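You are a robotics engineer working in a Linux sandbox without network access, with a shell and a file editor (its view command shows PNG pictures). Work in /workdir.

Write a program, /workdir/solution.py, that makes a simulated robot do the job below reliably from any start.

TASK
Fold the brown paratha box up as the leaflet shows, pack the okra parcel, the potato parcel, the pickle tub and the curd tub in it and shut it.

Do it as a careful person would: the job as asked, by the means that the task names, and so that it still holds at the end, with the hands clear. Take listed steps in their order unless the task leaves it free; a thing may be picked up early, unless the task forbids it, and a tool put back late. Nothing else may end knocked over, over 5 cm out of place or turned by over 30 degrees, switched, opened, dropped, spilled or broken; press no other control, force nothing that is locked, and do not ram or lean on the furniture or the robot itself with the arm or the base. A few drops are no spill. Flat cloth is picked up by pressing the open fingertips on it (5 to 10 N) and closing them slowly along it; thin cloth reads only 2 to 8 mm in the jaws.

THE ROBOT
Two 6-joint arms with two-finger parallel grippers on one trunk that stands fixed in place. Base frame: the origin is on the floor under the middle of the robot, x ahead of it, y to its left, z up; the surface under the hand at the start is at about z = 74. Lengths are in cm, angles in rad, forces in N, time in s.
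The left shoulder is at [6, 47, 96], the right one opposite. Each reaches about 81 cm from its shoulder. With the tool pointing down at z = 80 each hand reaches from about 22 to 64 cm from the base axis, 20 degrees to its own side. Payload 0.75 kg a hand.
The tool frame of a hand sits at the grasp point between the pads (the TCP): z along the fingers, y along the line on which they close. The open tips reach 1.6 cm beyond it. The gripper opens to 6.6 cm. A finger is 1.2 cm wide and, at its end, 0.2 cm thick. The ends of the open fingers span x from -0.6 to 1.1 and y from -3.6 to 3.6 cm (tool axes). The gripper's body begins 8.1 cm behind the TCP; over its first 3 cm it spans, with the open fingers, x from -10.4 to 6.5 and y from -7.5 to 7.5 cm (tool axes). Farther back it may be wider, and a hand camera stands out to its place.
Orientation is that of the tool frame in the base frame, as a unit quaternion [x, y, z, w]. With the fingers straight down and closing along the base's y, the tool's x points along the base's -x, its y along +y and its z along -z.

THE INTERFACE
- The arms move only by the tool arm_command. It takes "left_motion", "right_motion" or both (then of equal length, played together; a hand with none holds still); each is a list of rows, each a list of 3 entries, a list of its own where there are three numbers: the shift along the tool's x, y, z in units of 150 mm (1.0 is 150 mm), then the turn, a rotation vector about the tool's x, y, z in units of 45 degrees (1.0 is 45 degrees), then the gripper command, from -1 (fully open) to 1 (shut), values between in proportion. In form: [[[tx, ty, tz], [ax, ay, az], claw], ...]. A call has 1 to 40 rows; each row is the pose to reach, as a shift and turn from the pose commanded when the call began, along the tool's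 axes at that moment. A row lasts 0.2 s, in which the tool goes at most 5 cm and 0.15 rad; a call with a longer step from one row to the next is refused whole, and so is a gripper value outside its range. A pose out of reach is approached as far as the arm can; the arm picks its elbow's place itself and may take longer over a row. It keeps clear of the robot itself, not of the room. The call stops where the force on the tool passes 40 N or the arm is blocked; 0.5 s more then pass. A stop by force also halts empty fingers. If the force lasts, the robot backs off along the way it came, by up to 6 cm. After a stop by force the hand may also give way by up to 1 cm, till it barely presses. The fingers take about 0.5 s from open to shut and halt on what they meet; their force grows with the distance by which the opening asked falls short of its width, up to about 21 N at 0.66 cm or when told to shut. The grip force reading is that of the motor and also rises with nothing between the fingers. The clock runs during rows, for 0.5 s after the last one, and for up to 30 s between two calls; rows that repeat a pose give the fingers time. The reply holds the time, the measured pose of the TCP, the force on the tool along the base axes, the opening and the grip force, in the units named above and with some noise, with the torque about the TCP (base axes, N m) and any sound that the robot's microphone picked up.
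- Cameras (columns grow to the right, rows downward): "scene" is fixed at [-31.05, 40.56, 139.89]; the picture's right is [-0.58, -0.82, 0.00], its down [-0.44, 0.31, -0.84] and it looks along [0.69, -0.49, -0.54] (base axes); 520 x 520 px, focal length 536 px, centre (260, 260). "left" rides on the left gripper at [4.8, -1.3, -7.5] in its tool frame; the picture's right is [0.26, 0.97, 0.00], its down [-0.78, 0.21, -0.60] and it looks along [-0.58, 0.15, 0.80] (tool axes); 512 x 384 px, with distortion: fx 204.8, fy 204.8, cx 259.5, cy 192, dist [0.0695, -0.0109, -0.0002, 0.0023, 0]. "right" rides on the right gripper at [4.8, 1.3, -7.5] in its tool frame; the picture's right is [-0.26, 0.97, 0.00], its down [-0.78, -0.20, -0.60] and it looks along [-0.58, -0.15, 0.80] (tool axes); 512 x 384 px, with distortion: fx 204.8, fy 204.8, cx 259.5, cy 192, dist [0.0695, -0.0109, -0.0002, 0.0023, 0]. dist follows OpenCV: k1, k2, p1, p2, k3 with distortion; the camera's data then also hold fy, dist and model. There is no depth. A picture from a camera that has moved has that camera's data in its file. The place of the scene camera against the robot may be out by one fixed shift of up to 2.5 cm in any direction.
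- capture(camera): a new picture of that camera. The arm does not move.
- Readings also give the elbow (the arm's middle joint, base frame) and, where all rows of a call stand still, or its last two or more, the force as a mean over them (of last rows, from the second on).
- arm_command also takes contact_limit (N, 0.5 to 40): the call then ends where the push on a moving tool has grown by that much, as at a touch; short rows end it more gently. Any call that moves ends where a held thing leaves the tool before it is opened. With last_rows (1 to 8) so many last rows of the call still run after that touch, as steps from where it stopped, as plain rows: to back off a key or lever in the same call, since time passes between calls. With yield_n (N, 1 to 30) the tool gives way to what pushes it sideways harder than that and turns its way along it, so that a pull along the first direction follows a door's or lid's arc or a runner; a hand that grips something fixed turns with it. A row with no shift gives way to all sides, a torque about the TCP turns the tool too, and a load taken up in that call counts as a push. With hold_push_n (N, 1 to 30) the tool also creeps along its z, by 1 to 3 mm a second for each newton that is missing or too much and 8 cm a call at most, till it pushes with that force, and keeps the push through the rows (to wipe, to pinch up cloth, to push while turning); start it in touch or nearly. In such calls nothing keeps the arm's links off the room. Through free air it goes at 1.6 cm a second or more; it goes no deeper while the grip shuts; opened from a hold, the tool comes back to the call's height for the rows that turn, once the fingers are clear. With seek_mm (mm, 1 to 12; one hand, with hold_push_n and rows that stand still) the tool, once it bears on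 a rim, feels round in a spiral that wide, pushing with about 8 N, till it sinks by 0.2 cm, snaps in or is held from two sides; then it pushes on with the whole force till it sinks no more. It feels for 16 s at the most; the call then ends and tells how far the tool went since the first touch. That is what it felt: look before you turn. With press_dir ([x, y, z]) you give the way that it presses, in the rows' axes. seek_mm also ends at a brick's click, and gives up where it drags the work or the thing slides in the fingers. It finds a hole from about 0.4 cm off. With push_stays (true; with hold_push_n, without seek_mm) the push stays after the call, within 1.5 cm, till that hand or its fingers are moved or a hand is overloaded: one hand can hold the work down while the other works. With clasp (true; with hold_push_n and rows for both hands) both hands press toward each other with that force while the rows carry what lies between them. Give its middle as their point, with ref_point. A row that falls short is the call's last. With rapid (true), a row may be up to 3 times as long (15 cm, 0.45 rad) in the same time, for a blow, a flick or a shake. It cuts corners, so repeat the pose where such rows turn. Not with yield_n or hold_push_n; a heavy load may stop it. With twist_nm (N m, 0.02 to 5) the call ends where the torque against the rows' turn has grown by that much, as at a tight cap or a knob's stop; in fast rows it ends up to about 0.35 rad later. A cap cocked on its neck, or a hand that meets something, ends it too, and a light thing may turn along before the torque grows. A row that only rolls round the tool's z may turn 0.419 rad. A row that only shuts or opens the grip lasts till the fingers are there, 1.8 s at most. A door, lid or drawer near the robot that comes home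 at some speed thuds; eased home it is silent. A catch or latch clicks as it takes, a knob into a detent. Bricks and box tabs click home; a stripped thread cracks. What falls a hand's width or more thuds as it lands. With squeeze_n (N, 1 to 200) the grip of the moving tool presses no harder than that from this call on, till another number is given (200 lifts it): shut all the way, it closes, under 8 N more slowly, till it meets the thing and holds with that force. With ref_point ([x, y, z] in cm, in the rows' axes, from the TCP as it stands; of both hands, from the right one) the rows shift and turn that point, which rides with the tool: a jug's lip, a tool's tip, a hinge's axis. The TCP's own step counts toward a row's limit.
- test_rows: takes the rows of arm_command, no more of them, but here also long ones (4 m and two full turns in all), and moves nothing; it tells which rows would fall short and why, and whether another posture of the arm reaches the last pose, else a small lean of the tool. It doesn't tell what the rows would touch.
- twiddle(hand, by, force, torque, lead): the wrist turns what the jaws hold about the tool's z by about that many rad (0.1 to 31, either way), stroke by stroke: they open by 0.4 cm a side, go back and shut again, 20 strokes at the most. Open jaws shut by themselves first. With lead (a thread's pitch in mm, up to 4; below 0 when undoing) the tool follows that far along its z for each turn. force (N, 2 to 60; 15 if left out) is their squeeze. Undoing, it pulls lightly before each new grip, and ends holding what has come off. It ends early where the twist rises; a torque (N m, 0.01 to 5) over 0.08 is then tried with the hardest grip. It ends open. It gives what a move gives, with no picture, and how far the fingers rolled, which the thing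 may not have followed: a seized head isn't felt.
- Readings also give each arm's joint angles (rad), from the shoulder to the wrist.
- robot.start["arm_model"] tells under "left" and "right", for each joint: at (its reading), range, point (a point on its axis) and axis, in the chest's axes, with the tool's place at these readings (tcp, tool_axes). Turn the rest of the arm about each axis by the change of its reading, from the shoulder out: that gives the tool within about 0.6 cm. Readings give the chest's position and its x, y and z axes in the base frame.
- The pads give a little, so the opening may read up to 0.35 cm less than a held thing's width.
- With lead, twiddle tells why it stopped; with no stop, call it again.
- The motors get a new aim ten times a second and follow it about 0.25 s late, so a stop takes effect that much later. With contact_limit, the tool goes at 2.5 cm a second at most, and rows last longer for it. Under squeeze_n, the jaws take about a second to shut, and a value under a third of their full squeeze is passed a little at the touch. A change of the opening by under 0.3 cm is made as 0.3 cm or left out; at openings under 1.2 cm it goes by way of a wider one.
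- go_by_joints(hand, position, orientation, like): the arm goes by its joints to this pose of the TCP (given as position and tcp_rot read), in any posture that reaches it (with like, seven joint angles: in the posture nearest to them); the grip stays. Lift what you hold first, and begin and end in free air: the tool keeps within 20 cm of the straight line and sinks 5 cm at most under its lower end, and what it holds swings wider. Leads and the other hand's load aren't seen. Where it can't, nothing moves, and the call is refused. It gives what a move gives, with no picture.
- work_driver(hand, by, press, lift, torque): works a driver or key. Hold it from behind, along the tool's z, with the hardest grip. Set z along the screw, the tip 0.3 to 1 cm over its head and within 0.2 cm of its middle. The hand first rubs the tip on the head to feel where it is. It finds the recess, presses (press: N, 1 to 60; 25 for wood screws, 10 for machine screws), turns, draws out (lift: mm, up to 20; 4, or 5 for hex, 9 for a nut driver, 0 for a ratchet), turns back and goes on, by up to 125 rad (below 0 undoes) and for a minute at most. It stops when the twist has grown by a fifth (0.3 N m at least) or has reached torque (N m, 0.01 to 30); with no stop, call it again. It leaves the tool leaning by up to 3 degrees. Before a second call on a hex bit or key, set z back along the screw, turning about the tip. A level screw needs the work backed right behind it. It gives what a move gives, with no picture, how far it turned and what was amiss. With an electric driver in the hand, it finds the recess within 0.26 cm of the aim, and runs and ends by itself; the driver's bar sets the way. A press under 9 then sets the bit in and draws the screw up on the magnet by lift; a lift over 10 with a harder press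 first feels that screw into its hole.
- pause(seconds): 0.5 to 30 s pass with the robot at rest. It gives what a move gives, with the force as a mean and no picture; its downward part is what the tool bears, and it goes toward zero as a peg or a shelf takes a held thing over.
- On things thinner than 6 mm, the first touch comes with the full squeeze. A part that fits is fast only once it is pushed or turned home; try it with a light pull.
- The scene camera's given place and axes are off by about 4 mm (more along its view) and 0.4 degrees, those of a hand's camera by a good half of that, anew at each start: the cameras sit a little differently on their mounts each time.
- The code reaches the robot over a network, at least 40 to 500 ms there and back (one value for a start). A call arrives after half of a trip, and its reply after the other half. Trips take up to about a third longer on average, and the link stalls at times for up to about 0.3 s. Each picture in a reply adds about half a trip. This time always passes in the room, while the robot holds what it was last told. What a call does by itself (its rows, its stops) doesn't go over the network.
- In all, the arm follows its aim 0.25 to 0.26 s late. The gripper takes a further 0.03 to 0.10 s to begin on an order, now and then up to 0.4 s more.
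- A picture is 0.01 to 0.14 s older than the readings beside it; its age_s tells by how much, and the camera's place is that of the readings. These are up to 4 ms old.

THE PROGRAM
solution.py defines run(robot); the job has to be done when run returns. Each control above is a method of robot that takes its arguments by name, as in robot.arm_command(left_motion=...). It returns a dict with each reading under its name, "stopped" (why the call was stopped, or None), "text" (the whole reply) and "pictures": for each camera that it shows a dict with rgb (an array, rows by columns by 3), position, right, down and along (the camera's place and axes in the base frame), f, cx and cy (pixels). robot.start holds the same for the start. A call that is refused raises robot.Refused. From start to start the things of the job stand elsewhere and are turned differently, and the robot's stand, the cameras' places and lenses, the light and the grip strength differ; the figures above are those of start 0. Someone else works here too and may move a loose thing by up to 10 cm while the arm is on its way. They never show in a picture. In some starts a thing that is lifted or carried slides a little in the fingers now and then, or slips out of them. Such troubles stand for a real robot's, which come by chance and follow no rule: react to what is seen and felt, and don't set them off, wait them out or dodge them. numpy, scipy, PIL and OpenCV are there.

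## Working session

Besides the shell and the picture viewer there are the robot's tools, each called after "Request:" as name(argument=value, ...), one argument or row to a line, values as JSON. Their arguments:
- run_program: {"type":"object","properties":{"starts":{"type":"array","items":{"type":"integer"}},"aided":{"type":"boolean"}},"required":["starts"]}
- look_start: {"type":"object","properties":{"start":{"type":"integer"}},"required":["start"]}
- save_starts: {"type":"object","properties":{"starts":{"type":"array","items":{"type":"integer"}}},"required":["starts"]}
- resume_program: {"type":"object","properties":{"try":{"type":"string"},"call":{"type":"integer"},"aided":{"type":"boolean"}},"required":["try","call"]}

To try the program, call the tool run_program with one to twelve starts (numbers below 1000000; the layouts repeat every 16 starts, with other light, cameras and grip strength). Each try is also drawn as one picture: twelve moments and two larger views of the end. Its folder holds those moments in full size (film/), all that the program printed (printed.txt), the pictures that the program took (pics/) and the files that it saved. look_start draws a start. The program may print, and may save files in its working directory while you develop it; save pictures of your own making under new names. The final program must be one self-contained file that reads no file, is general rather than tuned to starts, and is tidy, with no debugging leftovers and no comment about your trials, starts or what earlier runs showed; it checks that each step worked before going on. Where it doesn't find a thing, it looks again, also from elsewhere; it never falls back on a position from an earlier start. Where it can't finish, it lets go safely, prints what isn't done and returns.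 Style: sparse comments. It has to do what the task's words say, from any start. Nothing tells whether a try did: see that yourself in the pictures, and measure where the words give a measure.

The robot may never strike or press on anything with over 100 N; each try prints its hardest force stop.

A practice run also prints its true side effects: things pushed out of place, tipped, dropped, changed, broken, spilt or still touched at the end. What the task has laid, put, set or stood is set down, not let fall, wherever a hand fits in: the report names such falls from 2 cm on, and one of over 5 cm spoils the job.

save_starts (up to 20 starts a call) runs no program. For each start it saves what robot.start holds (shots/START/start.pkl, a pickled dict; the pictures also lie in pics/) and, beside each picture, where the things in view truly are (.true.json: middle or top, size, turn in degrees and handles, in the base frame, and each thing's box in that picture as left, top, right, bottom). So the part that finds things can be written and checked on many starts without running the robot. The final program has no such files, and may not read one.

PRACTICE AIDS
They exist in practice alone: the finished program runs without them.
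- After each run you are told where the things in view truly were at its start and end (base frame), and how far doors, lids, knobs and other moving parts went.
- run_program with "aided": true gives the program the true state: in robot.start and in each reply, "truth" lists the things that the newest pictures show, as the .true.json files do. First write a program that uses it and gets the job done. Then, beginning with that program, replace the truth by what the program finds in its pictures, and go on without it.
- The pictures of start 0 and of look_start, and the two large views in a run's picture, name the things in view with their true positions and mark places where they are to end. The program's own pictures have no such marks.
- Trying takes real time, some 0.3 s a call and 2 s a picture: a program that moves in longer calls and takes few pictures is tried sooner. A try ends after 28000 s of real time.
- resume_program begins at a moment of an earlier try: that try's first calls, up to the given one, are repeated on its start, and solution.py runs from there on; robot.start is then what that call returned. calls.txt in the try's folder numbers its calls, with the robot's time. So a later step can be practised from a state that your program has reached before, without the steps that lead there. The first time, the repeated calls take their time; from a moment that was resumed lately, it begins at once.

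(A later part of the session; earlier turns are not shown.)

View /workdir/v/m.png

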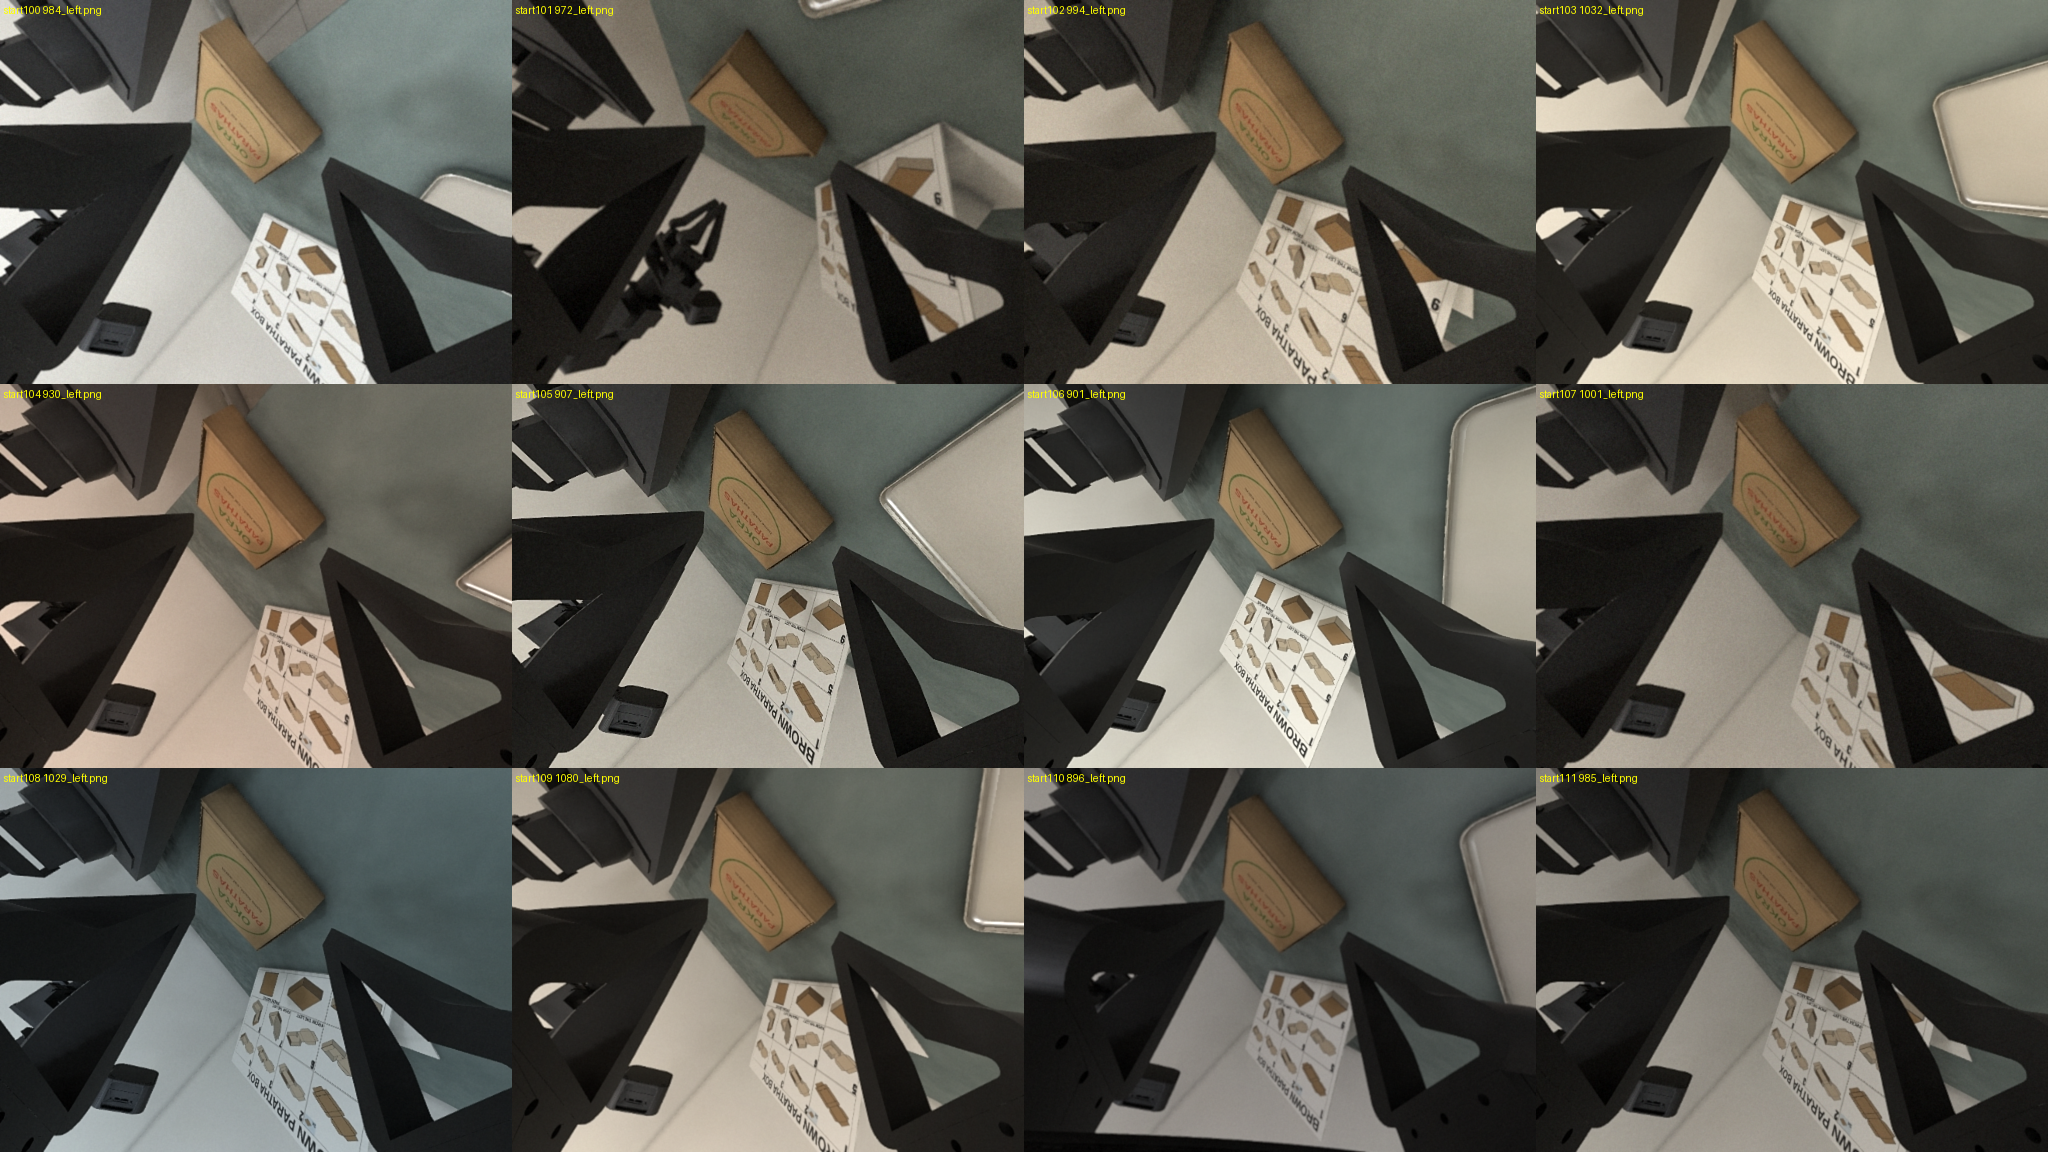

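View /workdir/v/m2.png

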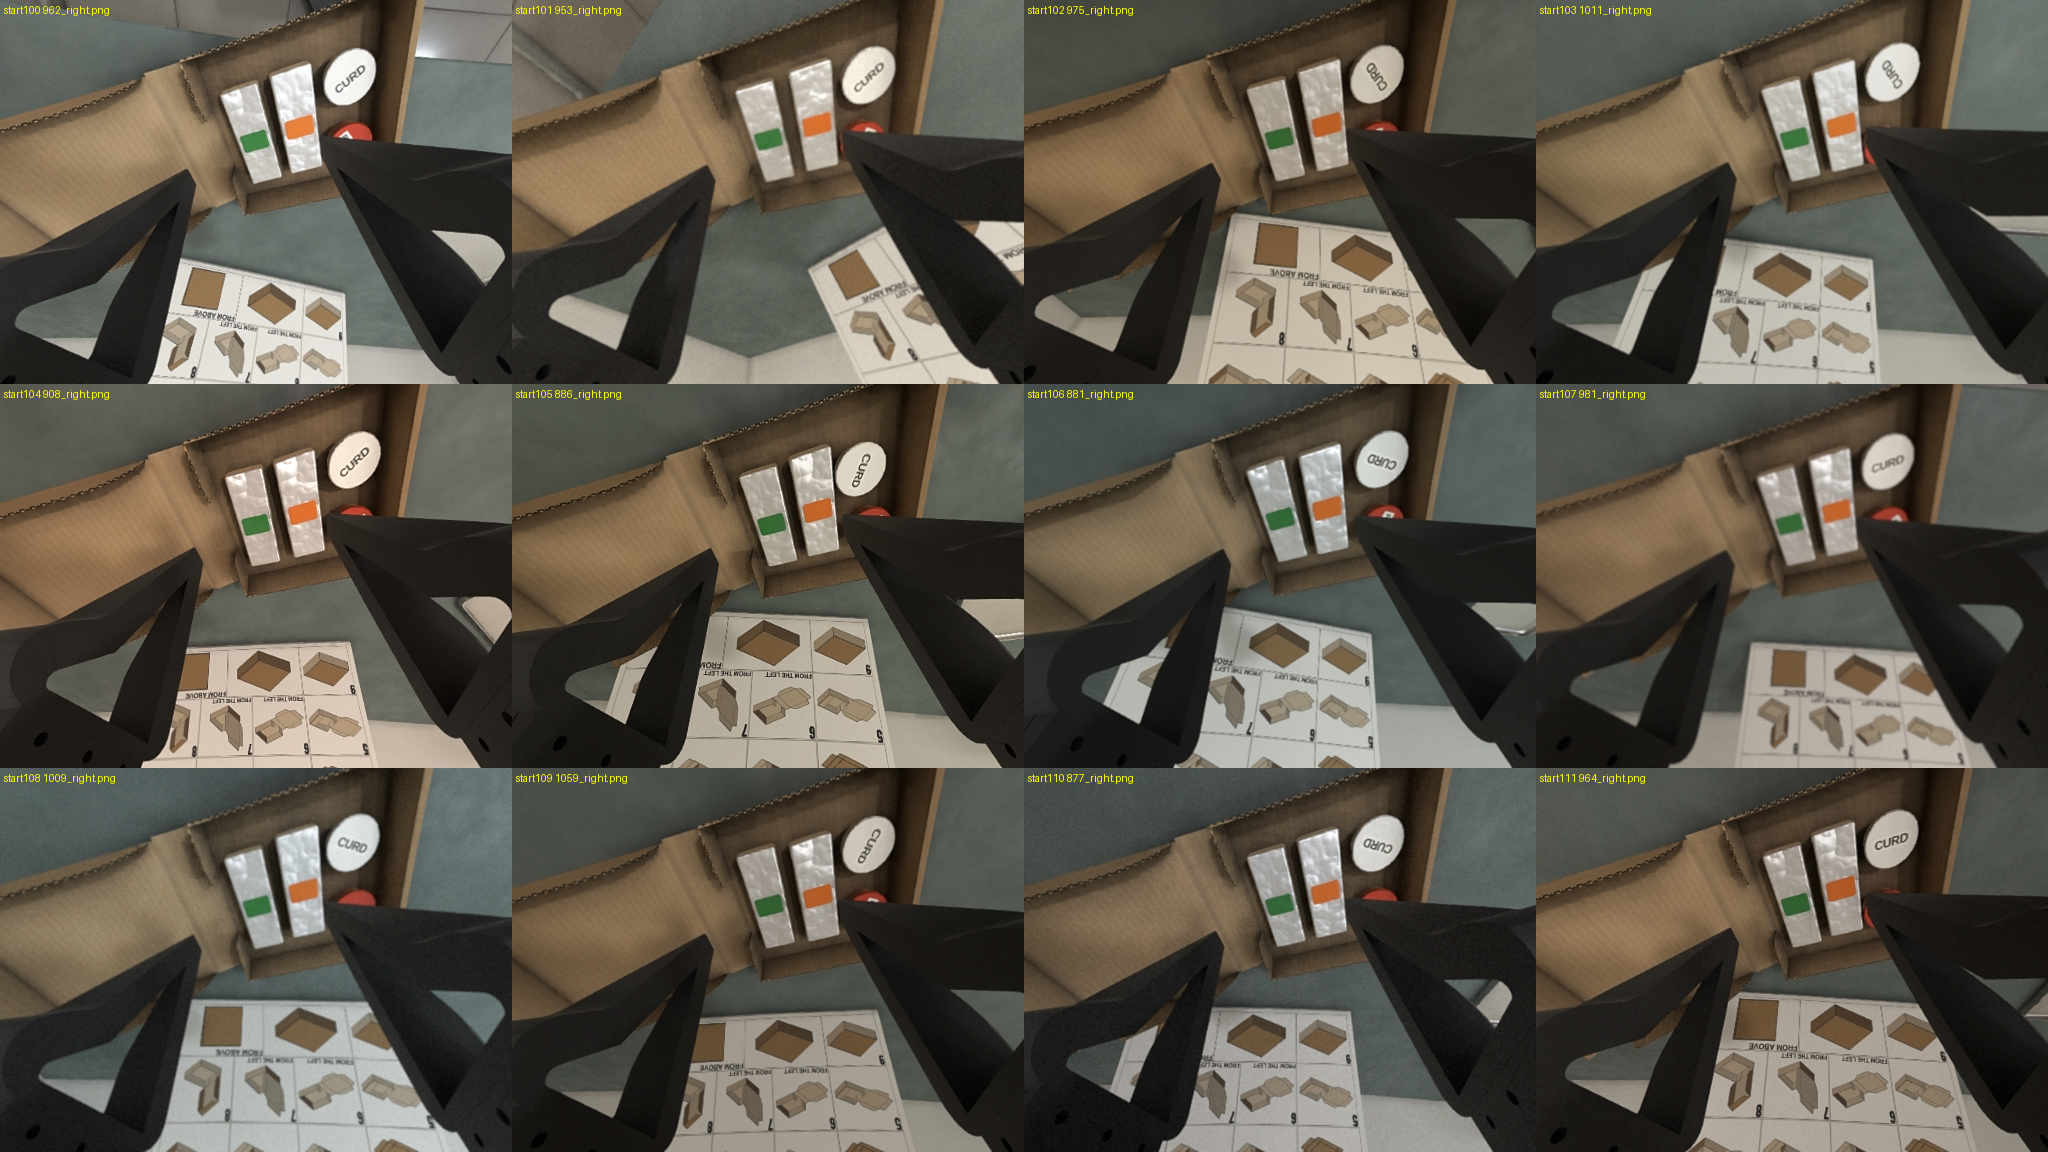

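Request:
run_program(
  starts=[112,113,114,115,2016,2017,2018,2019,54321,77782,400009,901230],
)

```text
start 112: the program ran to its end; ended at 1550 s after 932 calls; force stops 0; side effects: none; picture: runs/082_start112/film.png
truly, at the start (base frame, cm): brown paratha box middle [30.2, -18.8, 74.1], turned 143.0 degrees; okra parcel middle [43.9, 25.2, 75.6], turned -124.0 degrees; brown paratha box inside top [30.2, -18.9, 74.2], turned 143.0 degrees; potato parcel middle [40.2, 19.5, 75.6], turned -122.0 degrees; pickle tub middle [54.4, 18.8, 75.8], turned -123.0 degrees; curd tub middle [50.5, 12.7, 75.8], turned -123.0 degrees; brown paratha box right front ear middle [28.1, -1.4, 74.1], turned to -0.0 degrees (shut 90.0, open 0.0); brown paratha box right side middle [20.4, -11.5, 74.1], turned to 0.0 degrees (shut 90.0, open 0.0); brown paratha box front wall middle [37.8, -8.8, 74.1], turned to -0.0 degrees (shut 90.0, open 0.0); brown paratha box wall top middle [39.5, -6.5, 74.1], turned to -0.0 degrees (shut 90.0, open 0.0); brown paratha box inner wall middle [41.1, -4.3, 74.1], turned to -0.0 degrees (shut 90.0, open 0.0); brown paratha box left front ear middle [47.6, -16.0, 74.1], turned to -0.0 degrees (shut 90.0, open 0.0); brown paratha box back wall middle [22.7, -28.9, 74.1], turned to -0.0 degrees (shut 90.0, open 0.0); brown paratha box left side middle [40.0, -26.2, 74.1], turned to -0.0 degrees (shut 90.0, open 0.0); order tray middle [46.1, 19.8, 74.6], turned -123.0 degrees; brown paratha box left back ear middle [32.5, -36.1, 74.1], turned to 0.0 degrees (shut 90.0, open 0.0)
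truly, at the end (base frame, cm): brown paratha box inside top [33.1, -22.1, 74.2], turned -160.0 degrees; brown paratha box right back ear middle [30.0, -33.5, 76.7], turned to 89.5 degrees (shut 90.0, open 0.0); brown paratha box back wall middle [36.6, -31.5, 76.7], turned to 87.8 degrees (shut 90.0, open 0.0); order tray middle [46.1, 19.8, 74.6], turned -123.0 degrees; brown paratha box right lid wing middle [24.8, -25.3, 77.1], turned to 98.3 degrees (shut 90.0, open 0.0); brown paratha box right side middle [24.1, -25.3, 76.7], turned to 89.6 degrees (shut 90.0, open 0.0); brown paratha box lid middle [33.3, -22.5, 79.2], turned to 92.9 degrees (shut 90.0, open 0.0); brown paratha box left lid wing middle [41.6, -19.1, 77.1], turned to 97.6 degrees (shut 90.0, open 0.0); brown paratha box left side middle [42.1, -18.7, 76.7], turned to 90.1 degrees (shut 90.0, open 0.0); okra tiffin tier middle [37.3, 72.5, 76.4], turned -90.0 degrees
truly, parts that move: brown paratha box right front ear turns from 90 (shut) to 0 (open) degrees: -0 at the start, -79.3 to 128.1 on the way, 89.6 at the end; brown paratha box right side turns from 90 (shut) to 0 (open) degrees: 0 at the start, 0 to 165.4 on the way, 89.6 at the end; brown paratha box front wall turns from 90 (shut) to 0 (open) degrees: -0 at the start, -2.2 to 90.5 on the way, 89.5 at the end; brown paratha box wall top turns from 90 (shut) to 0 (open) degrees: -0 at the start, -0.6 to 87.8 on the way, 85.3 at the end; brown paratha box inner wall turns from 90 (shut) to 0 (open) degrees: -0 at the start, -0.1 to 154.7 on the way, 93.9 at the end; brown paratha box left front ear turns from 90 (shut) to 0 (open) degrees: -0 at the start, -75.7 to 120.8 on the way, 89.6 at the end; brown paratha box back wall turns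 from 90 (shut) to 0 (open) degrees: -0 at the start, -1.4 to 90.5 on the way, 87.8 at the end; brown paratha box left side turns from 90 (shut) to 0 (open) degrees: -0 at the start, -0 to 165.2 on the way, 90.1 at the end
The box is folded, packed and shut.

start 113: the program ran to its end; ended at 1349 s after 929 calls; force stops 2, the hardest at 45 N; side effects: none; picture: runs/082_start113/film.png
truly, at the start (base frame, cm): brown paratha box middle [32.5, -30.1, 74.1], turned -174.0 degrees; okra parcel middle [46.1, 9.1, 75.6], turned 133.0 degrees; brown paratha box inside top [32.5, -30.2, 74.2], turned -174.0 degrees; potato parcel middle [41.4, 14.1, 75.6], turned 135.0 degrees; pickle tub middle [37.4, 0.5, 75.8], turned 134.0 degrees; curd tub middle [32.4, 5.7, 75.8], turned 134.0 degrees; order tray middle [40.3, 8.3, 74.6], turned 134.0 degrees; brown paratha box front wall middle [31.2, -17.6, 74.1], turned to -0.0 degrees (shut 90.0, open 0.0); brown paratha box wall top middle [30.9, -14.8, 74.1], turned to -0.0 degrees (shut 90.0, open 0.0); brown paratha box inner wall middle [30.6, -12.0, 74.1], turned to -0.0 degrees (shut 90.0, open 0.0); brown paratha box right front ear middle [19.1, -18.8, 74.1], turned to -0.0 degrees (shut 90.0, open 0.0); brown paratha box left front ear middle [43.3, -16.3, 74.1], turned to -0.0 degrees (shut 90.0, open 0.0); brown paratha box right side middle [20.4, -31.4, 74.1], turned to 0.0 degrees (shut 90.0, open 0.0); brown paratha box left side middle [44.7, -28.9, 74.1], turned to 0.0 degrees (shut 90.0, open 0.0); brown paratha box back wall middle [33.8, -42.6, 74.1], turned to -0.0 degrees (shut 90.0, open 0.0); brown paratha box right back ear middle [21.7, -43.8, 74.1], turned to 0.0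 degrees (shut 90.0, open 0.0)
truly, at the end (base frame, cm): brown paratha box middle [33.6, -20.9, 74.1], turned -160.0 degrees; brown paratha box inside top [33.6, -21.0, 74.2], turned -160.0 degrees; brown paratha box right back ear middle [30.5, -32.4, 76.7], turned to 89.6 degrees (shut 90.0, open 0.0); brown paratha box back wall middle [37.0, -30.3, 76.7], turned to 87.8 degrees (shut 90.0, open 0.0); brown paratha box right lid wing middle [25.2, -24.2, 77.0], turned to 97.3 degrees (shut 90.0, open 0.0); brown paratha box right side middle [24.5, -24.2, 76.7], turned to 89.4 degrees (shut 90.0, open 0.0); brown paratha box lid middle [33.8, -21.4, 79.1], turned to 93.3 degrees (shut 90.0, open 0.0); order tray middle [41.0, 9.9, 74.6], turned 135.0 degrees; leaflet middle [65.2, -33.4, 87.3], turned -88.0 degrees
truly, parts that move: brown paratha box front wall turns from 90 (shut) to 0 (open) degrees: -0 at the start, -2.4 to 90.5 on the way, 89.5 at the end; brown paratha box wall top turns from 90 (shut) to 0 (open) degrees: -0 at the start, -0.3 to 87.9 on the way, 85.4 at the end; brown paratha box inner wall turns from 90 (shut) to 0 (open) degrees: -0 at the start, -0.1 to 155.7 on the way, 93.8 at the end; brown paratha box right front ear turns from 90 (shut) to 0 (open) degrees: -0 at the start, -75.4 to 139.3 on the way, 89.6 at the end; brown paratha box left front ear turns from 90 (shut) to 0 (open) degrees: -0 at the start, -78.8 to 127.4 on the way, 89.6 at the end; brown paratha box right side turns from 90 (shut) to 0 (open) degrees: 0 at the start, 0 to 164.2 on the way, 89.4 at the end; brown paratha box left side turns from 90 (shut) to 0 (open) degrees: 0 at the start, 0 to 164.6 on the way, 90 at the end; brown paratha box back wall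 turns from 90 (shut) to 0 (open) degrees: -0 at the start, -1.7 to 90.5 on the way, 87.8 at the end
The box is folded, packed and shut.

start 114: the program ran to its end; ended at 1417 s after 867 calls; force stops 1, the hardest at 40 N; side effects: none; picture: runs/082_start114/film.png
truly, at the start (base frame, cm): brown paratha box middle [34.7, -37.1, 74.1], turned -177.0 degrees; okra parcel middle [44.2, 1.4, 75.6], turned 99.0 degrees; brown paratha box inside top [34.7, -37.2, 74.2], turned -177.0 degrees; potato parcel middle [43.0, 8.1, 75.6], turned 101.0 degrees; pickle tub middle [32.1, -1.0, 75.8], turned 100.0 degrees; curd tub middle [30.8, 6.1, 75.8], turned 100.0 degrees; brown paratha box left side middle [46.9, -36.5, 74.1], turned to 0.0 degrees (shut 90.0, open 0.0); brown paratha box left front ear middle [46.2, -23.8, 74.1], turned to -0.0 degrees (shut 90.0, open 0.0); leaflet middle [64.8, -30.0, 87.3], turned -89.0 degrees; brown paratha box front wall middle [34.0, -24.6, 74.1], turned to -0.0 degrees (shut 90.0, open 0.0); brown paratha box wall top middle [33.9, -21.7, 74.1], turned to -0.0 degrees (shut 90.0, open 0.0); brown paratha box left back ear middle [47.6, -48.9, 74.1], turned to 0.0 degrees (shut 90.0, open 0.0); brown paratha box back wall middle [35.4, -49.7, 74.1], turned to -0.0 degrees (shut 90.0, open 0.0); brown paratha box inner wall middle [33.7, -18.9, 74.1], turned to -0.0 degrees (shut 90.0, open 0.0); brown paratha box right side middle [22.5, -37.8, 74.1], turned to 0.0 degrees (shut 90.0, open 0.0); order tray middle [38.9, 3.9, 74.6], turned 100.0 degrees
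truly, at the end (base frame, cm): brown paratha box middle [34.4, -25.4, 74.1], turned -162.0 degrees; brown paratha box inside top [34.4, -25.5, 74.2], turned -162.0 degrees; brown paratha box right back ear middle [30.9, -36.8, 76.7], turned to 89.5 degrees (shut 90.0, open 0.0); brown paratha box back wall middle [37.5, -34.9, 76.7], turned to 87.7 degrees (shut 90.0, open 0.0); brown paratha box right lid wing middle [25.8, -28.4, 77.2], turned to 96.3 degrees (shut 90.0, open 0.0); brown paratha box right side middle [25.2, -28.4, 76.7], turned to 89.8 degrees (shut 90.0, open 0.0); brown paratha box lid middle [34.5, -25.9, 79.3], turned to 92.5 degrees (shut 90.0, open 0.0); brown paratha box left side middle [43.5, -22.4, 76.7], turned to 89.8 degrees (shut 90.0, open 0.0); brown paratha box wall top middle [31.3, -16.1, 79.3], turned to 85.3 degrees (shut 90.0, open 0.0); brown paratha box lid flap middle [31.5, -16.7, 77.0], turned to 87.4 degrees (shut 90.0, open 0.0); brown paratha box front wall middle [31.2, -15.9, 76.7], turned to 89.5 degrees (shut 90.0, open 0.0); order tray middle [38.9, 4.0, 74.6], turned 100.0 degrees
truly, parts that move: brown paratha box left side turns from 90 (shut) to 0 (open) degrees: 0 at the start, 0 to 164.3 on the way, 89.8 at the end; brown paratha box left front ear turns from 90 (shut) to 0 (open) degrees: -0 at the start, -75.2 to 130.3 on the way, 89.6 at the end; brown paratha box front wall turns from 90 (shut) to 0 (open) degrees: -0 at the start, -2.7 to 90.5 on the way, 89.5 at the end; brown paratha box wall top turns from 90 (shut) to 0 (open) degrees: -0 at the start, -0.7 to 87.8 on the way, 85.3 at the end; brown paratha box left back ear turns from 90 (shut) to 0 (open) degrees: 0 at the start, -81.2 to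 172 on the way, 89.5 at the end; brown paratha box back wall turns from 90 (shut) to 0 (open) degrees: -0 at the start, -1.2 to 87.7 on the way, 87.7 at the end; brown paratha box inner wall turns from 90 (shut) to 0 (open) degrees: -0 at the start, -0.1 to 152.3 on the way, 93.9 at the end; brown paratha box right side turns from 90 (shut) to 0 (open) degrees: 0 at the start, 0 to 164.7 on the way, 89.8 at the end
The box is folded, packed and shut.

start 115: the program ran to its end; ended at 857 s after 561 calls; force stops 2, the hardest at 40 N; side effects: none; picture: runs/082_start115/film.png
truly, at the start (base frame, cm): brown paratha box middle [36.3, -29.7, 74.1], turned -166.0 degrees; okra parcel middle [37.1, 1.5, 75.6], turned 24.0 degrees; brown paratha box inside top [36.4, -29.8, 74.2], turned -166.0 degrees; potato parcel middle [43.2, 4.3, 75.6], turned 26.0 degrees; pickle tub middle [31.7, 12.6, 75.8], turned 25.0 degrees; curd tub middle [38.3, 15.6, 75.8], turned 25.0 degrees; order tray middle [38.1, 7.3, 74.6], turned 25.0 degrees; brown paratha box left side middle [48.2, -26.8, 74.1], turned to 0.0 degrees (shut 90.0, open 0.0); leaflet middle [65.5, -32.9, 87.3], turned -85.0 degrees; brown paratha box left back ear middle [51.1, -39.0, 74.1], turned to 0.0 degrees (shut 90.0, open 0.0); brown paratha box back wall middle [39.3, -41.9, 74.1], turned to -0.0 degrees (shut 90.0, open 0.0); brown paratha box inner wall middle [32.1, -12.0, 74.1], turned to 0.0 degrees (shut 90.0, open 0.0); brown paratha box left front ear middle [45.2, -14.5, 74.1], turned to -0.0 degrees (shut 90.0, open 0.0); brown paratha box front wall middle [33.4, -17.4, 74.1], turned to -0.0 degrees (shut 90.0, open 0.0); brown paratha box wall top middle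 [32.7, -14.7, 74.1], turned to -0.0 degrees (shut 90.0, open 0.0); brown paratha box right side middle [24.5, -32.5, 74.1], turned to 0.0 degrees (shut 90.0, open 0.0)
truly, at the end (base frame, cm): brown paratha box middle [31.0, -22.7, 74.1], turned 173.0 degrees; okra parcel middle [37.0, 1.6, 75.6], turned 24.0 degrees; brown paratha box inside top [30.9, -22.8, 74.2], turned 173.0 degrees; potato parcel middle [43.2, 4.4, 75.6], turned 26.0 degrees; pickle tub middle [31.8, 12.7, 75.8], turned 25.0 degrees; curd tub middle [38.3, 15.7, 75.8], turned 25.0 degrees; brown paratha box left back ear middle [36.8, -34.2, 76.8], turned to 68.6 degrees (shut 90.0, open 0.0); brown paratha box right back ear middle [22.1, -32.6, 77.1], turned to 65.5 degrees (shut 90.0, open 0.0); brown paratha box back wall middle [29.5, -35.2, 74.1], turned to 0.1 degrees (shut 90.0, open 0.0); brown paratha box left side middle [40.6, -23.8, 76.7], turned to 86.6 degrees (shut 90.0, open 0.0); brown paratha box right side middle [20.9, -21.5, 76.7], turned to 78.9 degrees (shut 90.0, open 0.0); brown paratha box lid middle [28.0, -47.3, 74.1], turned to -0.1 degrees (shut 90.0, open 0.0); brown paratha box left front ear middle [39.2, -12.8, 76.8], turned to 69.5 degrees (shut 90.0, open 0.0); brown paratha box right front ear middle [24.9, -11.4, 77.2], turned to 74.3 degrees (shut 90.0, open 0.0); brown paratha box front wall middle [32.4, -10.3, 74.7], turned to 14.0 degrees (shut 90.0, open 0.0); brown paratha box left lid wing middle [39.2, -49.0, 74.1], turned to 0.1 degrees (shut 90.0, open 0.0)
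truly, parts that move: brown paratha box left side turns from 90 (shut) to 0 (open) degrees: 0 at the start, 0 to 164.9 on the way, 86.6 at the end; brown paratha box left back ear turns from 90 (shut) to 0 (open) degrees: 0 at the start, -82 to 132.3 on the way, 68.6 at the end; brown paratha box back wall turns from 90 (shut) to 0 (open) degrees: -0 at the start, -1.4 to 0.6 on the way, 0.1 at the end; brown paratha box inner wall turns from 90 (shut) to 0 (open) degrees: 0 at the start, -0.2 to 148.7 on the way, 83.3 at the end; brown paratha box left front ear turns from 90 (shut) to 0 (open) degrees: -0 at the start, -77.2 to 133.3 on the way, 69.5 at the end; brown paratha box front wall turns from 90 (shut) to 0 (open) degrees: -0 at the start, -0.5 to 57.5 on the way, 14 at the end; brown paratha box wall top turns from 90 (shut) to 0 (open) degrees: -0 at the start, -0.6 to 10.8 on the way, 1.3 at the end; brown paratha box right side turns from 90 (shut) to 0 (open) degrees: 0 at the start, 0 to 165 on the way, 78.9 at the end
Stopped: there is no place for the box at which the hands reach to roll the front wall over and latch it
Not done: roll, lid flaps, back ears, back wall, pack, shut

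start 2016: the program ran to its end; ended at 1568 s after 914 calls; force stops 0; side effects: none; picture: runs/082_start2016/film.png
truly, at the start (base frame, cm): brown paratha box middle [30.2, -18.8, 74.1], turned 143.0 degrees; okra parcel middle [43.9, 25.2, 75.6], turned -124.0 degrees; brown paratha box inside top [30.2, -18.9, 74.2], turned 143.0 degrees; potato parcel middle [40.2, 19.5, 75.6], turned -122.0 degrees; pickle tub middle [54.4, 18.8, 75.8], turned -123.0 degrees; curd tub middle [50.5, 12.7, 75.8], turned -123.0 degrees; order tray middle [46.1, 19.8, 74.6], turned -123.0 degrees; brown paratha box right front ear middle [28.1, -1.4, 74.1], turned to -0.0 degrees (shut 90.0, open 0.0); brown paratha box right side middle [20.4, -11.5, 74.1], turned to 0.0 degrees (shut 90.0, open 0.0); brown paratha box front wall middle [37.8, -8.8, 74.1], turned to -0.0 degrees (shut 90.0, open 0.0); brown paratha box wall top middle [39.5, -6.5, 74.1], turned to -0.0 degrees (shut 90.0, open 0.0); brown paratha box inner wall middle [41.1, -4.3, 74.1], turned to -0.0 degrees (shut 90.0, open 0.0); brown paratha box left front ear middle [47.6, -16.0, 74.1], turned to -0.0 degrees (shut 90.0, open 0.0); brown paratha box left side middle [40.0, -26.2, 74.1], turned to -0.0 degrees (shut 90.0, open 0.0); brown paratha box back wall middle [22.7, -28.9, 74.1], turned to -0.0 degrees (shut 90.0, open 0.0); brown paratha box left back ear middle [32.5, -36.1, 74.1], turned to 0.0 degrees (shut 90.0, open 0.0)
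truly, at the end (base frame, cm): brown paratha box inside top [33.0, -21.3, 74.2], turned -161.0 degrees; brown paratha box right back ear middle [29.6, -32.7, 76.7], turned to 89.5 degrees (shut 90.0, open 0.0); brown paratha box back wall middle [36.2, -30.7, 76.7], turned to 87.8 degrees (shut 90.0, open 0.0); order tray middle [46.1, 19.8, 74.6], turned -123.0 degrees; brown paratha box right lid wing middle [24.4, -24.4, 77.0], turned to 94.4 degrees (shut 90.0, open 0.0); brown paratha box right side middle [23.8, -24.4, 76.7], turned to 89.8 degrees (shut 90.0, open 0.0); brown paratha box lid middle [33.1, -21.7, 79.1], turned to 93.2 degrees (shut 90.0, open 0.0); okra tiffin tier middle [37.3, 72.5, 76.4], turned -90.0 degrees; brown paratha box left side middle [42.0, -18.1, 76.7], turned to 89.6 degrees (shut 90.0, open 0.0)
truly, parts that move: brown paratha box right front ear turns from 90 (shut) to 0 (open) degrees: -0 at the start, -72.5 to 126.1 on the way, 89.6 at the end; brown paratha box right side turns from 90 (shut) to 0 (open) degrees: 0 at the start, 0 to 162.4 on the way, 89.8 at the end; brown paratha box front wall turns from 90 (shut) to 0 (open) degrees: -0 at the start, -1.6 to 90.5 on the way, 89.5 at the end; brown paratha box wall top turns from 90 (shut) to 0 (open) degrees: -0 at the start, -0.5 to 88.1 on the way, 85.7 at the end; brown paratha box inner wall turns from 90 (shut) to 0 (open) degrees: -0 at the start, -0.1 to 148.6 on the way, 93.5 at the end; brown paratha box left front ear turns from 90 (shut) to 0 (open) degrees: -0 at the start, -78.7 to 133.7 on the way, 89.6 at the end; brown paratha box left side turns from 90 (shut) to 0 (open) degrees: -0 at the start, -0 to 164.9 on the way, 89.6 at the end; brown paratha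 box back wall turns from 90 (shut) to 0 (open) degrees: -0 at the start, -1.1 to 90.5 on the way, 87.8 at the end
The box is folded, packed and shut.

start 2017: the program ran to its end; ended at 1586 s after 850 calls; force stops 0; side effects: none; picture: runs/082_start2017/film.png
truly, at the start (base frame, cm): brown paratha box middle [32.5, -30.1, 74.1], turned -174.0 degrees; okra parcel middle [46.1, 9.1, 75.6], turned 133.0 degrees; brown paratha box inside top [32.5, -30.2, 74.2], turned -174.0 degrees; potato parcel middle [41.4, 14.1, 75.6], turned 135.0 degrees; pickle tub middle [37.4, 0.5, 75.8], turned 134.0 degrees; curd tub middle [32.4, 5.7, 75.8], turned 134.0 degrees; brown paratha box left side middle [44.7, -28.9, 74.1], turned to 0.0 degrees (shut 90.0, open 0.0); brown paratha box left back ear middle [45.9, -41.3, 74.1], turned to 0.0 degrees (shut 90.0, open 0.0); leaflet middle [65.2, -33.4, 87.3], turned -88.0 degrees; brown paratha box back wall middle [33.8, -42.6, 74.1], turned to -0.0 degrees (shut 90.0, open 0.0); order tray middle [40.3, 8.3, 74.6], turned 134.0 degrees; brown paratha box left front ear middle [43.3, -16.3, 74.1], turned to -0.0 degrees (shut 90.0, open 0.0); brown paratha box front wall middle [31.2, -17.6, 74.1], turned to -0.0 degrees (shut 90.0, open 0.0); brown paratha box wall top middle [30.9, -14.8, 74.1], turned to -0.0 degrees (shut 90.0, open 0.0); brown paratha box right side middle [20.4, -31.4, 74.1], turned to 0.0 degrees (shut 90.0, open 0.0); brown paratha box inner wall middle [30.6, -12.0, 74.1], turned to -0.0 degrees (shut 90.0, open 0.0)
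truly, at the end (base frame, cm): brown paratha box middle [33.2, -21.2, 74.1], turned -161.0 degrees; brown paratha box inside top [33.3, -21.3, 74.2], turned -161.0 degrees; brown paratha box right back ear middle [30.0, -32.7, 76.7], turned to 89.6 degrees (shut 90.0, open 0.0); brown paratha box back wall middle [36.6, -30.7, 76.7], turned to 87.8 degrees (shut 90.0, open 0.0); brown paratha box right lid wing middle [24.7, -24.4, 77.0], turned to 93.4 degrees (shut 90.0, open 0.0); brown paratha box right side middle [24.2, -24.4, 76.7], turned to 89.4 degrees (shut 90.0, open 0.0); brown paratha box lid middle [33.4, -21.7, 79.1], turned to 93.2 degrees (shut 90.0, open 0.0); order tray middle [40.4, 10.0, 74.6], turned 132.0 degrees; leaflet middle [65.2, -33.4, 87.3], turned -88.0 degrees; brown paratha box left side middle [42.3, -18.0, 76.7], turned to 90.0 degrees (shut 90.0, open 0.0)
truly, parts that move: brown paratha box left side turns from 90 (shut) to 0 (open) degrees: 0 at the start, 0 to 166 on the way, 90 at the end; brown paratha box left back ear turns from 90 (shut) to 0 (open) degrees: 0 at the start, -80 to 172 on the way, 89.5 at the end; brown paratha box back wall turns from 90 (shut) to 0 (open) degrees: -0 at the start, -1.3 to 90.5 on the way, 87.8 at the end; brown paratha box left front ear turns from 90 (shut) to 0 (open) degrees: -0 at the start, -78.2 to 130.5 on the way, 89.6 at the end; brown paratha box front wall turns from 90 (shut) to 0 (open) degrees: -0 at the start, -1.1 to 90.5 on the way, 89.5 at the end; brown paratha box wall top turns from 90 (shut) to 0 (open) degrees: -0 at the start, -0.1 to 87.5 on the way, 84.9 at the end; brown paratha box right side turns from 90 (shut) to 0 (open) degrees: 0 at the start, 0 to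 165 on the way, 89.4 at the end; brown paratha box inner wall turns from 90 (shut) to 0 (open) degrees: -0 at the start, -0.1 to 151.3 on the way, 94.2 at the end
The box is folded, packed and shut.

start 2018: the program ran to its end; ended at 1287 s after 830 calls; force stops 0; side effects: none; picture: runs/082_start2018/film.png
truly, at the start (base frame, cm): brown paratha box middle [34.7, -37.1, 74.1], turned -177.0 degrees; okra parcel middle [44.2, 1.4, 75.6], turned 99.0 degrees; brown paratha box inside top [34.7, -37.2, 74.2], turned -177.0 degrees; potato parcel middle [43.0, 8.1, 75.6], turned 101.0 degrees; pickle tub middle [32.1, -1.0, 75.8], turned 100.0 degrees; curd tub middle [30.8, 6.1, 75.8], turned 100.0 degrees; brown paratha box left side middle [46.9, -36.5, 74.1], turned to 0.0 degrees (shut 90.0, open 0.0); leaflet middle [64.8, -30.0, 87.3], turned -89.0 degrees; brown paratha box left back ear middle [47.6, -48.9, 74.1], turned to 0.0 degrees (shut 90.0, open 0.0); brown paratha box back wall middle [35.4, -49.7, 74.1], turned to -0.0 degrees (shut 90.0, open 0.0); brown paratha box left front ear middle [46.2, -23.8, 74.1], turned to -0.0 degrees (shut 90.0, open 0.0); brown paratha box front wall middle [34.0, -24.6, 74.1], turned to -0.0 degrees (shut 90.0, open 0.0); order tray middle [38.9, 3.9, 74.6], turned 100.0 degrees; brown paratha box wall top middle [33.9, -21.7, 74.1], turned to -0.0 degrees (shut 90.0, open 0.0); brown paratha box right side middle [22.5, -37.8, 74.1], turned to 0.0 degrees (shut 90.0, open 0.0); brown paratha box inner wall middle [33.7, -18.9, 74.1], turned to -0.0 degrees (shut 90.0, open 0.0)
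truly, at the end (base frame, cm): brown paratha box middle [34.1, -25.1, 74.1], turned -161.0 degrees; brown paratha box inside top [34.1, -25.2, 74.2], turned -161.0 degrees; brown paratha box right back ear middle [30.7, -36.5, 76.7], turned to 89.5 degrees (shut 90.0, open 0.0); brown paratha box back wall middle [37.3, -34.6, 76.7], turned to 87.7 degrees (shut 90.0, open 0.0); brown paratha box right lid wing middle [25.5, -28.1, 77.2], turned to 95.7 degrees (shut 90.0, open 0.0); brown paratha box right side middle [24.9, -28.1, 76.7], turned to 89.2 degrees (shut 90.0, open 0.0); brown paratha box lid middle [34.2, -25.6, 79.3], turned to 92.2 degrees (shut 90.0, open 0.0); brown paratha box left side middle [43.2, -22.0, 76.7], turned to 89.2 degrees (shut 90.0, open 0.0); brown paratha box wall top middle [30.9, -15.8, 79.3], turned to 85.3 degrees (shut 90.0, open 0.0); brown paratha box lid flap middle [31.1, -16.4, 77.1], turned to 87.6 degrees (shut 90.0, open 0.0); brown paratha box front wall middle [30.9, -15.6, 76.7], turned to 89.5 degrees (shut 90.0, open 0.0)
truly, parts that move: brown paratha box left side turns from 90 (shut) to 0 (open) degrees: 0 at the start, 0 to 164.2 on the way, 89.2 at the end; brown paratha box left back ear turns from 90 (shut) to 0 (open) degrees: 0 at the start, -81.1 to 172 on the way, 89.5 at the end; brown paratha box back wall turns from 90 (shut) to 0 (open) degrees: -0 at the start, -1.3 to 87.7 on the way, 87.7 at the end; brown paratha box left front ear turns from 90 (shut) to 0 (open) degrees: -0 at the start, -75.5 to 128.7 on the way, 89.6 at the end; brown paratha box front wall turns from 90 (shut) to 0 (open) degrees: -0 at the start, -2 to 90.5 on the way, 89.5 at the end; brown paratha box wall top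 turns from 90 (shut) to 0 (open) degrees: -0 at the start, -0.6 to 87.7 on the way, 85.3 at the end; brown paratha box right side turns from 90 (shut) to 0 (open) degrees: 0 at the start, 0 to 164.3 on the way, 89.2 at the end; brown paratha box inner wall turns from 90 (shut) to 0 (open) degrees: -0 at the start, -0.1 to 153 on the way, 93.9 at the end
The box is folded, packed and shut.

start 2019: the program ran to its end; ended at 1482 s after 925 calls; force stops 0; side effects: none; picture: runs/082_start2019/film.png
truly, at the start (base frame, cm): brown paratha box middle [36.3, -29.7, 74.1], turned -166.0 degrees; okra parcel middle [37.1, 1.5, 75.6], turned 24.0 degrees; brown paratha box inside top [36.4, -29.8, 74.2], turned -166.0 degrees; potato parcel middle [43.2, 4.3, 75.6], turned 26.0 degrees; pickle tub middle [31.7, 12.6, 75.8], turned 25.0 degrees; curd tub middle [38.3, 15.6, 75.8], turned 25.0 degrees; brown paratha box front wall middle [33.4, -17.4, 74.1], turned to -0.0 degrees (shut 90.0, open 0.0); brown paratha box wall top middle [32.7, -14.7, 74.1], turned to -0.0 degrees (shut 90.0, open 0.0); brown paratha box inner wall middle [32.1, -12.0, 74.1], turned to 0.0 degrees (shut 90.0, open 0.0); order tray middle [38.1, 7.3, 74.6], turned 25.0 degrees; brown paratha box left front ear middle [45.2, -14.5, 74.1], turned to -0.0 degrees (shut 90.0, open 0.0); brown paratha box left side middle [48.2, -26.8, 74.1], turned to 0.0 degrees (shut 90.0, open 0.0); brown paratha box right front ear middle [21.5, -20.2, 74.1], turned to -0.0 degrees (shut 90.0, open 0.0); brown paratha box right side middle [24.5, -32.5, 74.1], turned to 0.0 degrees (shut 90.0, open 0.0); brown paratha box back wall middle [39.3, -41.9, 74.1], turned to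 -0.0 degrees (shut 90.0, open 0.0); brown paratha box left back ear middle [51.1, -39.0, 74.1], turned to 0.0 degrees (shut 90.0, open 0.0)
truly, at the end (base frame, cm): brown paratha box inside top [30.5, -22.1, 74.2], turned -156.0 degrees; brown paratha box back wall middle [34.6, -31.2, 76.7], turned to 87.8 degrees (shut 90.0, open 0.0); brown paratha box right lid wing middle [22.4, -25.8, 77.1], turned to 97.7 degrees (shut 90.0, open 0.0); okra tiffin tier middle [37.3, 62.5, 76.4], turned -90.0 degrees; brown paratha box lid middle [30.7, -22.5, 79.2], turned to 92.7 degrees (shut 90.0, open 0.0); brown paratha box right side middle [21.7, -25.9, 76.7], turned to 89.3 degrees (shut 90.0, open 0.0); tiffin lid middle [49.6, 60.5, 75.3], turned -90.0 degrees; order tray middle [38.1, 7.3, 74.6], turned 25.0 degrees; brown paratha box left side middle [39.3, -18.1, 76.7], turned to 89.3 degrees (shut 90.0, open 0.0); leaflet middle [65.5, -32.9, 87.3], turned -85.0 degrees; tiffin handle middle [59.6, 58.5, 76.4], turned -90.0 degrees
truly, parts that move: brown paratha box front wall turns from 90 (shut) to 0 (open) degrees: -0 at the start, -1.4 to 90.5 on the way, 89.5 at the end; brown paratha box wall top turns from 90 (shut) to 0 (open) degrees: -0 at the start, -0 to 89.1 on the way, 88.9 at the end; brown paratha box inner wall turns from 90 (shut) to 0 (open) degrees: 0 at the start, 0 to 146.8 on the way, 90.3 at the end; brown paratha box left front ear turns from 90 (shut) to 0 (open) degrees: -0 at the start, -76.3 to 135.3 on the way, 89.6 at the end; brown paratha box left side turns from 90 (shut) to 0 (open) degrees: 0 at the start, 0 to 163.9 on the way, 89.3 at the end; brown paratha box right front ear turns from 90 (shut) to 0 (open) degrees: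 -0 at the start, -74.9 to 123 on the way, 89.6 at the end; brown paratha box right side turns from 90 (shut) to 0 (open) degrees: 0 at the start, 0 to 165.7 on the way, 89.3 at the end; brown paratha box back wall turns from 90 (shut) to 0 (open) degrees: -0 at the start, -1.2 to 90.5 on the way, 87.8 at the end
The box is folded, packed and shut.

start 54321: the program ran to its end; ended at 1396 s after 912 calls; force stops 0; side effects: none; picture: runs/082_start54321/film.png
truly, at the start (base frame, cm): brown paratha box middle [32.5, -30.1, 74.1], turned -174.0 degrees; okra parcel middle [46.1, 9.1, 75.6], turned 133.0 degrees; brown paratha box inside top [32.5, -30.2, 74.2], turned -174.0 degrees; potato parcel middle [41.4, 14.1, 75.6], turned 135.0 degrees; pickle tub middle [37.4, 0.5, 75.8], turned 134.0 degrees; curd tub middle [32.4, 5.7, 75.8], turned 134.0 degrees; brown paratha box left side middle [44.7, -28.9, 74.1], turned to 0.0 degrees (shut 90.0, open 0.0); leaflet middle [65.2, -33.4, 87.3], turned -88.0 degrees; brown paratha box left back ear middle [45.9, -41.3, 74.1], turned to 0.0 degrees (shut 90.0, open 0.0); order tray middle [40.3, 8.3, 74.6], turned 134.0 degrees; brown paratha box back wall middle [33.8, -42.6, 74.1], turned to -0.0 degrees (shut 90.0, open 0.0); brown paratha box left front ear middle [43.3, -16.3, 74.1], turned to -0.0 degrees (shut 90.0, open 0.0); brown paratha box front wall middle [31.2, -17.6, 74.1], turned to -0.0 degrees (shut 90.0, open 0.0); brown paratha box wall top middle [30.9, -14.8, 74.1], turned to -0.0 degrees (shut 90.0, open 0.0); brown paratha box inner wall middle [30.6, -12.0, 74.1], turned to -0.0 degrees (shut 90.0, open 0.0); brown paratha box right side middle [20.4, -31.4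, 74.1], turned to 0.0 degrees (shut 90.0, open 0.0)
truly, at the end (base frame, cm): brown paratha box inside top [33.3, -21.1, 74.2], turned -160.0 degrees; brown paratha box right back ear middle [30.1, -32.5, 76.7], turned to 89.5 degrees (shut 90.0, open 0.0); brown paratha box back wall middle [36.6, -30.5, 76.7], turned to 87.8 degrees (shut 90.0, open 0.0); brown paratha box right lid wing middle [24.8, -24.3, 77.0], turned to 95.2 degrees (shut 90.0, open 0.0); brown paratha box right side middle [24.2, -24.3, 76.7], turned to 89.9 degrees (shut 90.0, open 0.0); brown paratha box lid middle [33.4, -21.5, 79.1], turned to 93.5 degrees (shut 90.0, open 0.0); order tray middle [40.3, 8.3, 74.6], turned 134.0 degrees; leaflet middle [65.2, -33.4, 87.3], turned -88.0 degrees; brown paratha box left side middle [42.3, -17.8, 76.7], turned to 89.4 degrees (shut 90.0, open 0.0)
truly, parts that move: brown paratha box left side turns from 90 (shut) to 0 (open) degrees: 0 at the start, 0 to 165.6 on the way, 89.4 at the end; brown paratha box left back ear turns from 90 (shut) to 0 (open) degrees: 0 at the start, -82 to 172 on the way, 89.5 at the end; brown paratha box back wall turns from 90 (shut) to 0 (open) degrees: -0 at the start, -2.7 to 90.5 on the way, 87.8 at the end; brown paratha box left front ear turns from 90 (shut) to 0 (open) degrees: -0 at the start, -79.8 to 133.2 on the way, 89.6 at the end; brown paratha box front wall turns from 90 (shut) to 0 (open) degrees: -0 at the start, -3.2 to 90.5 on the way, 89.5 at the end; brown paratha box wall top turns from 90 (shut) to 0 (open) degrees: -0 at the start, -0.1 to 87.4 on the way, 85.1 at the end; brown paratha box inner wall turns from 90 (shut) to 0 (open) degrees: -0 at the start, -0.1 to 150.3 on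 the way, 94.1 at the end; brown paratha box right side turns from 90 (shut) to 0 (open) degrees: 0 at the start, 0 to 165.3 on the way, 89.9 at the end
The box is folded, packed and shut.

start 77782: the program ran to its end; ended at 1407 s after 901 calls; force stops 0; side effects: none; picture: runs/082_start77782/film.png
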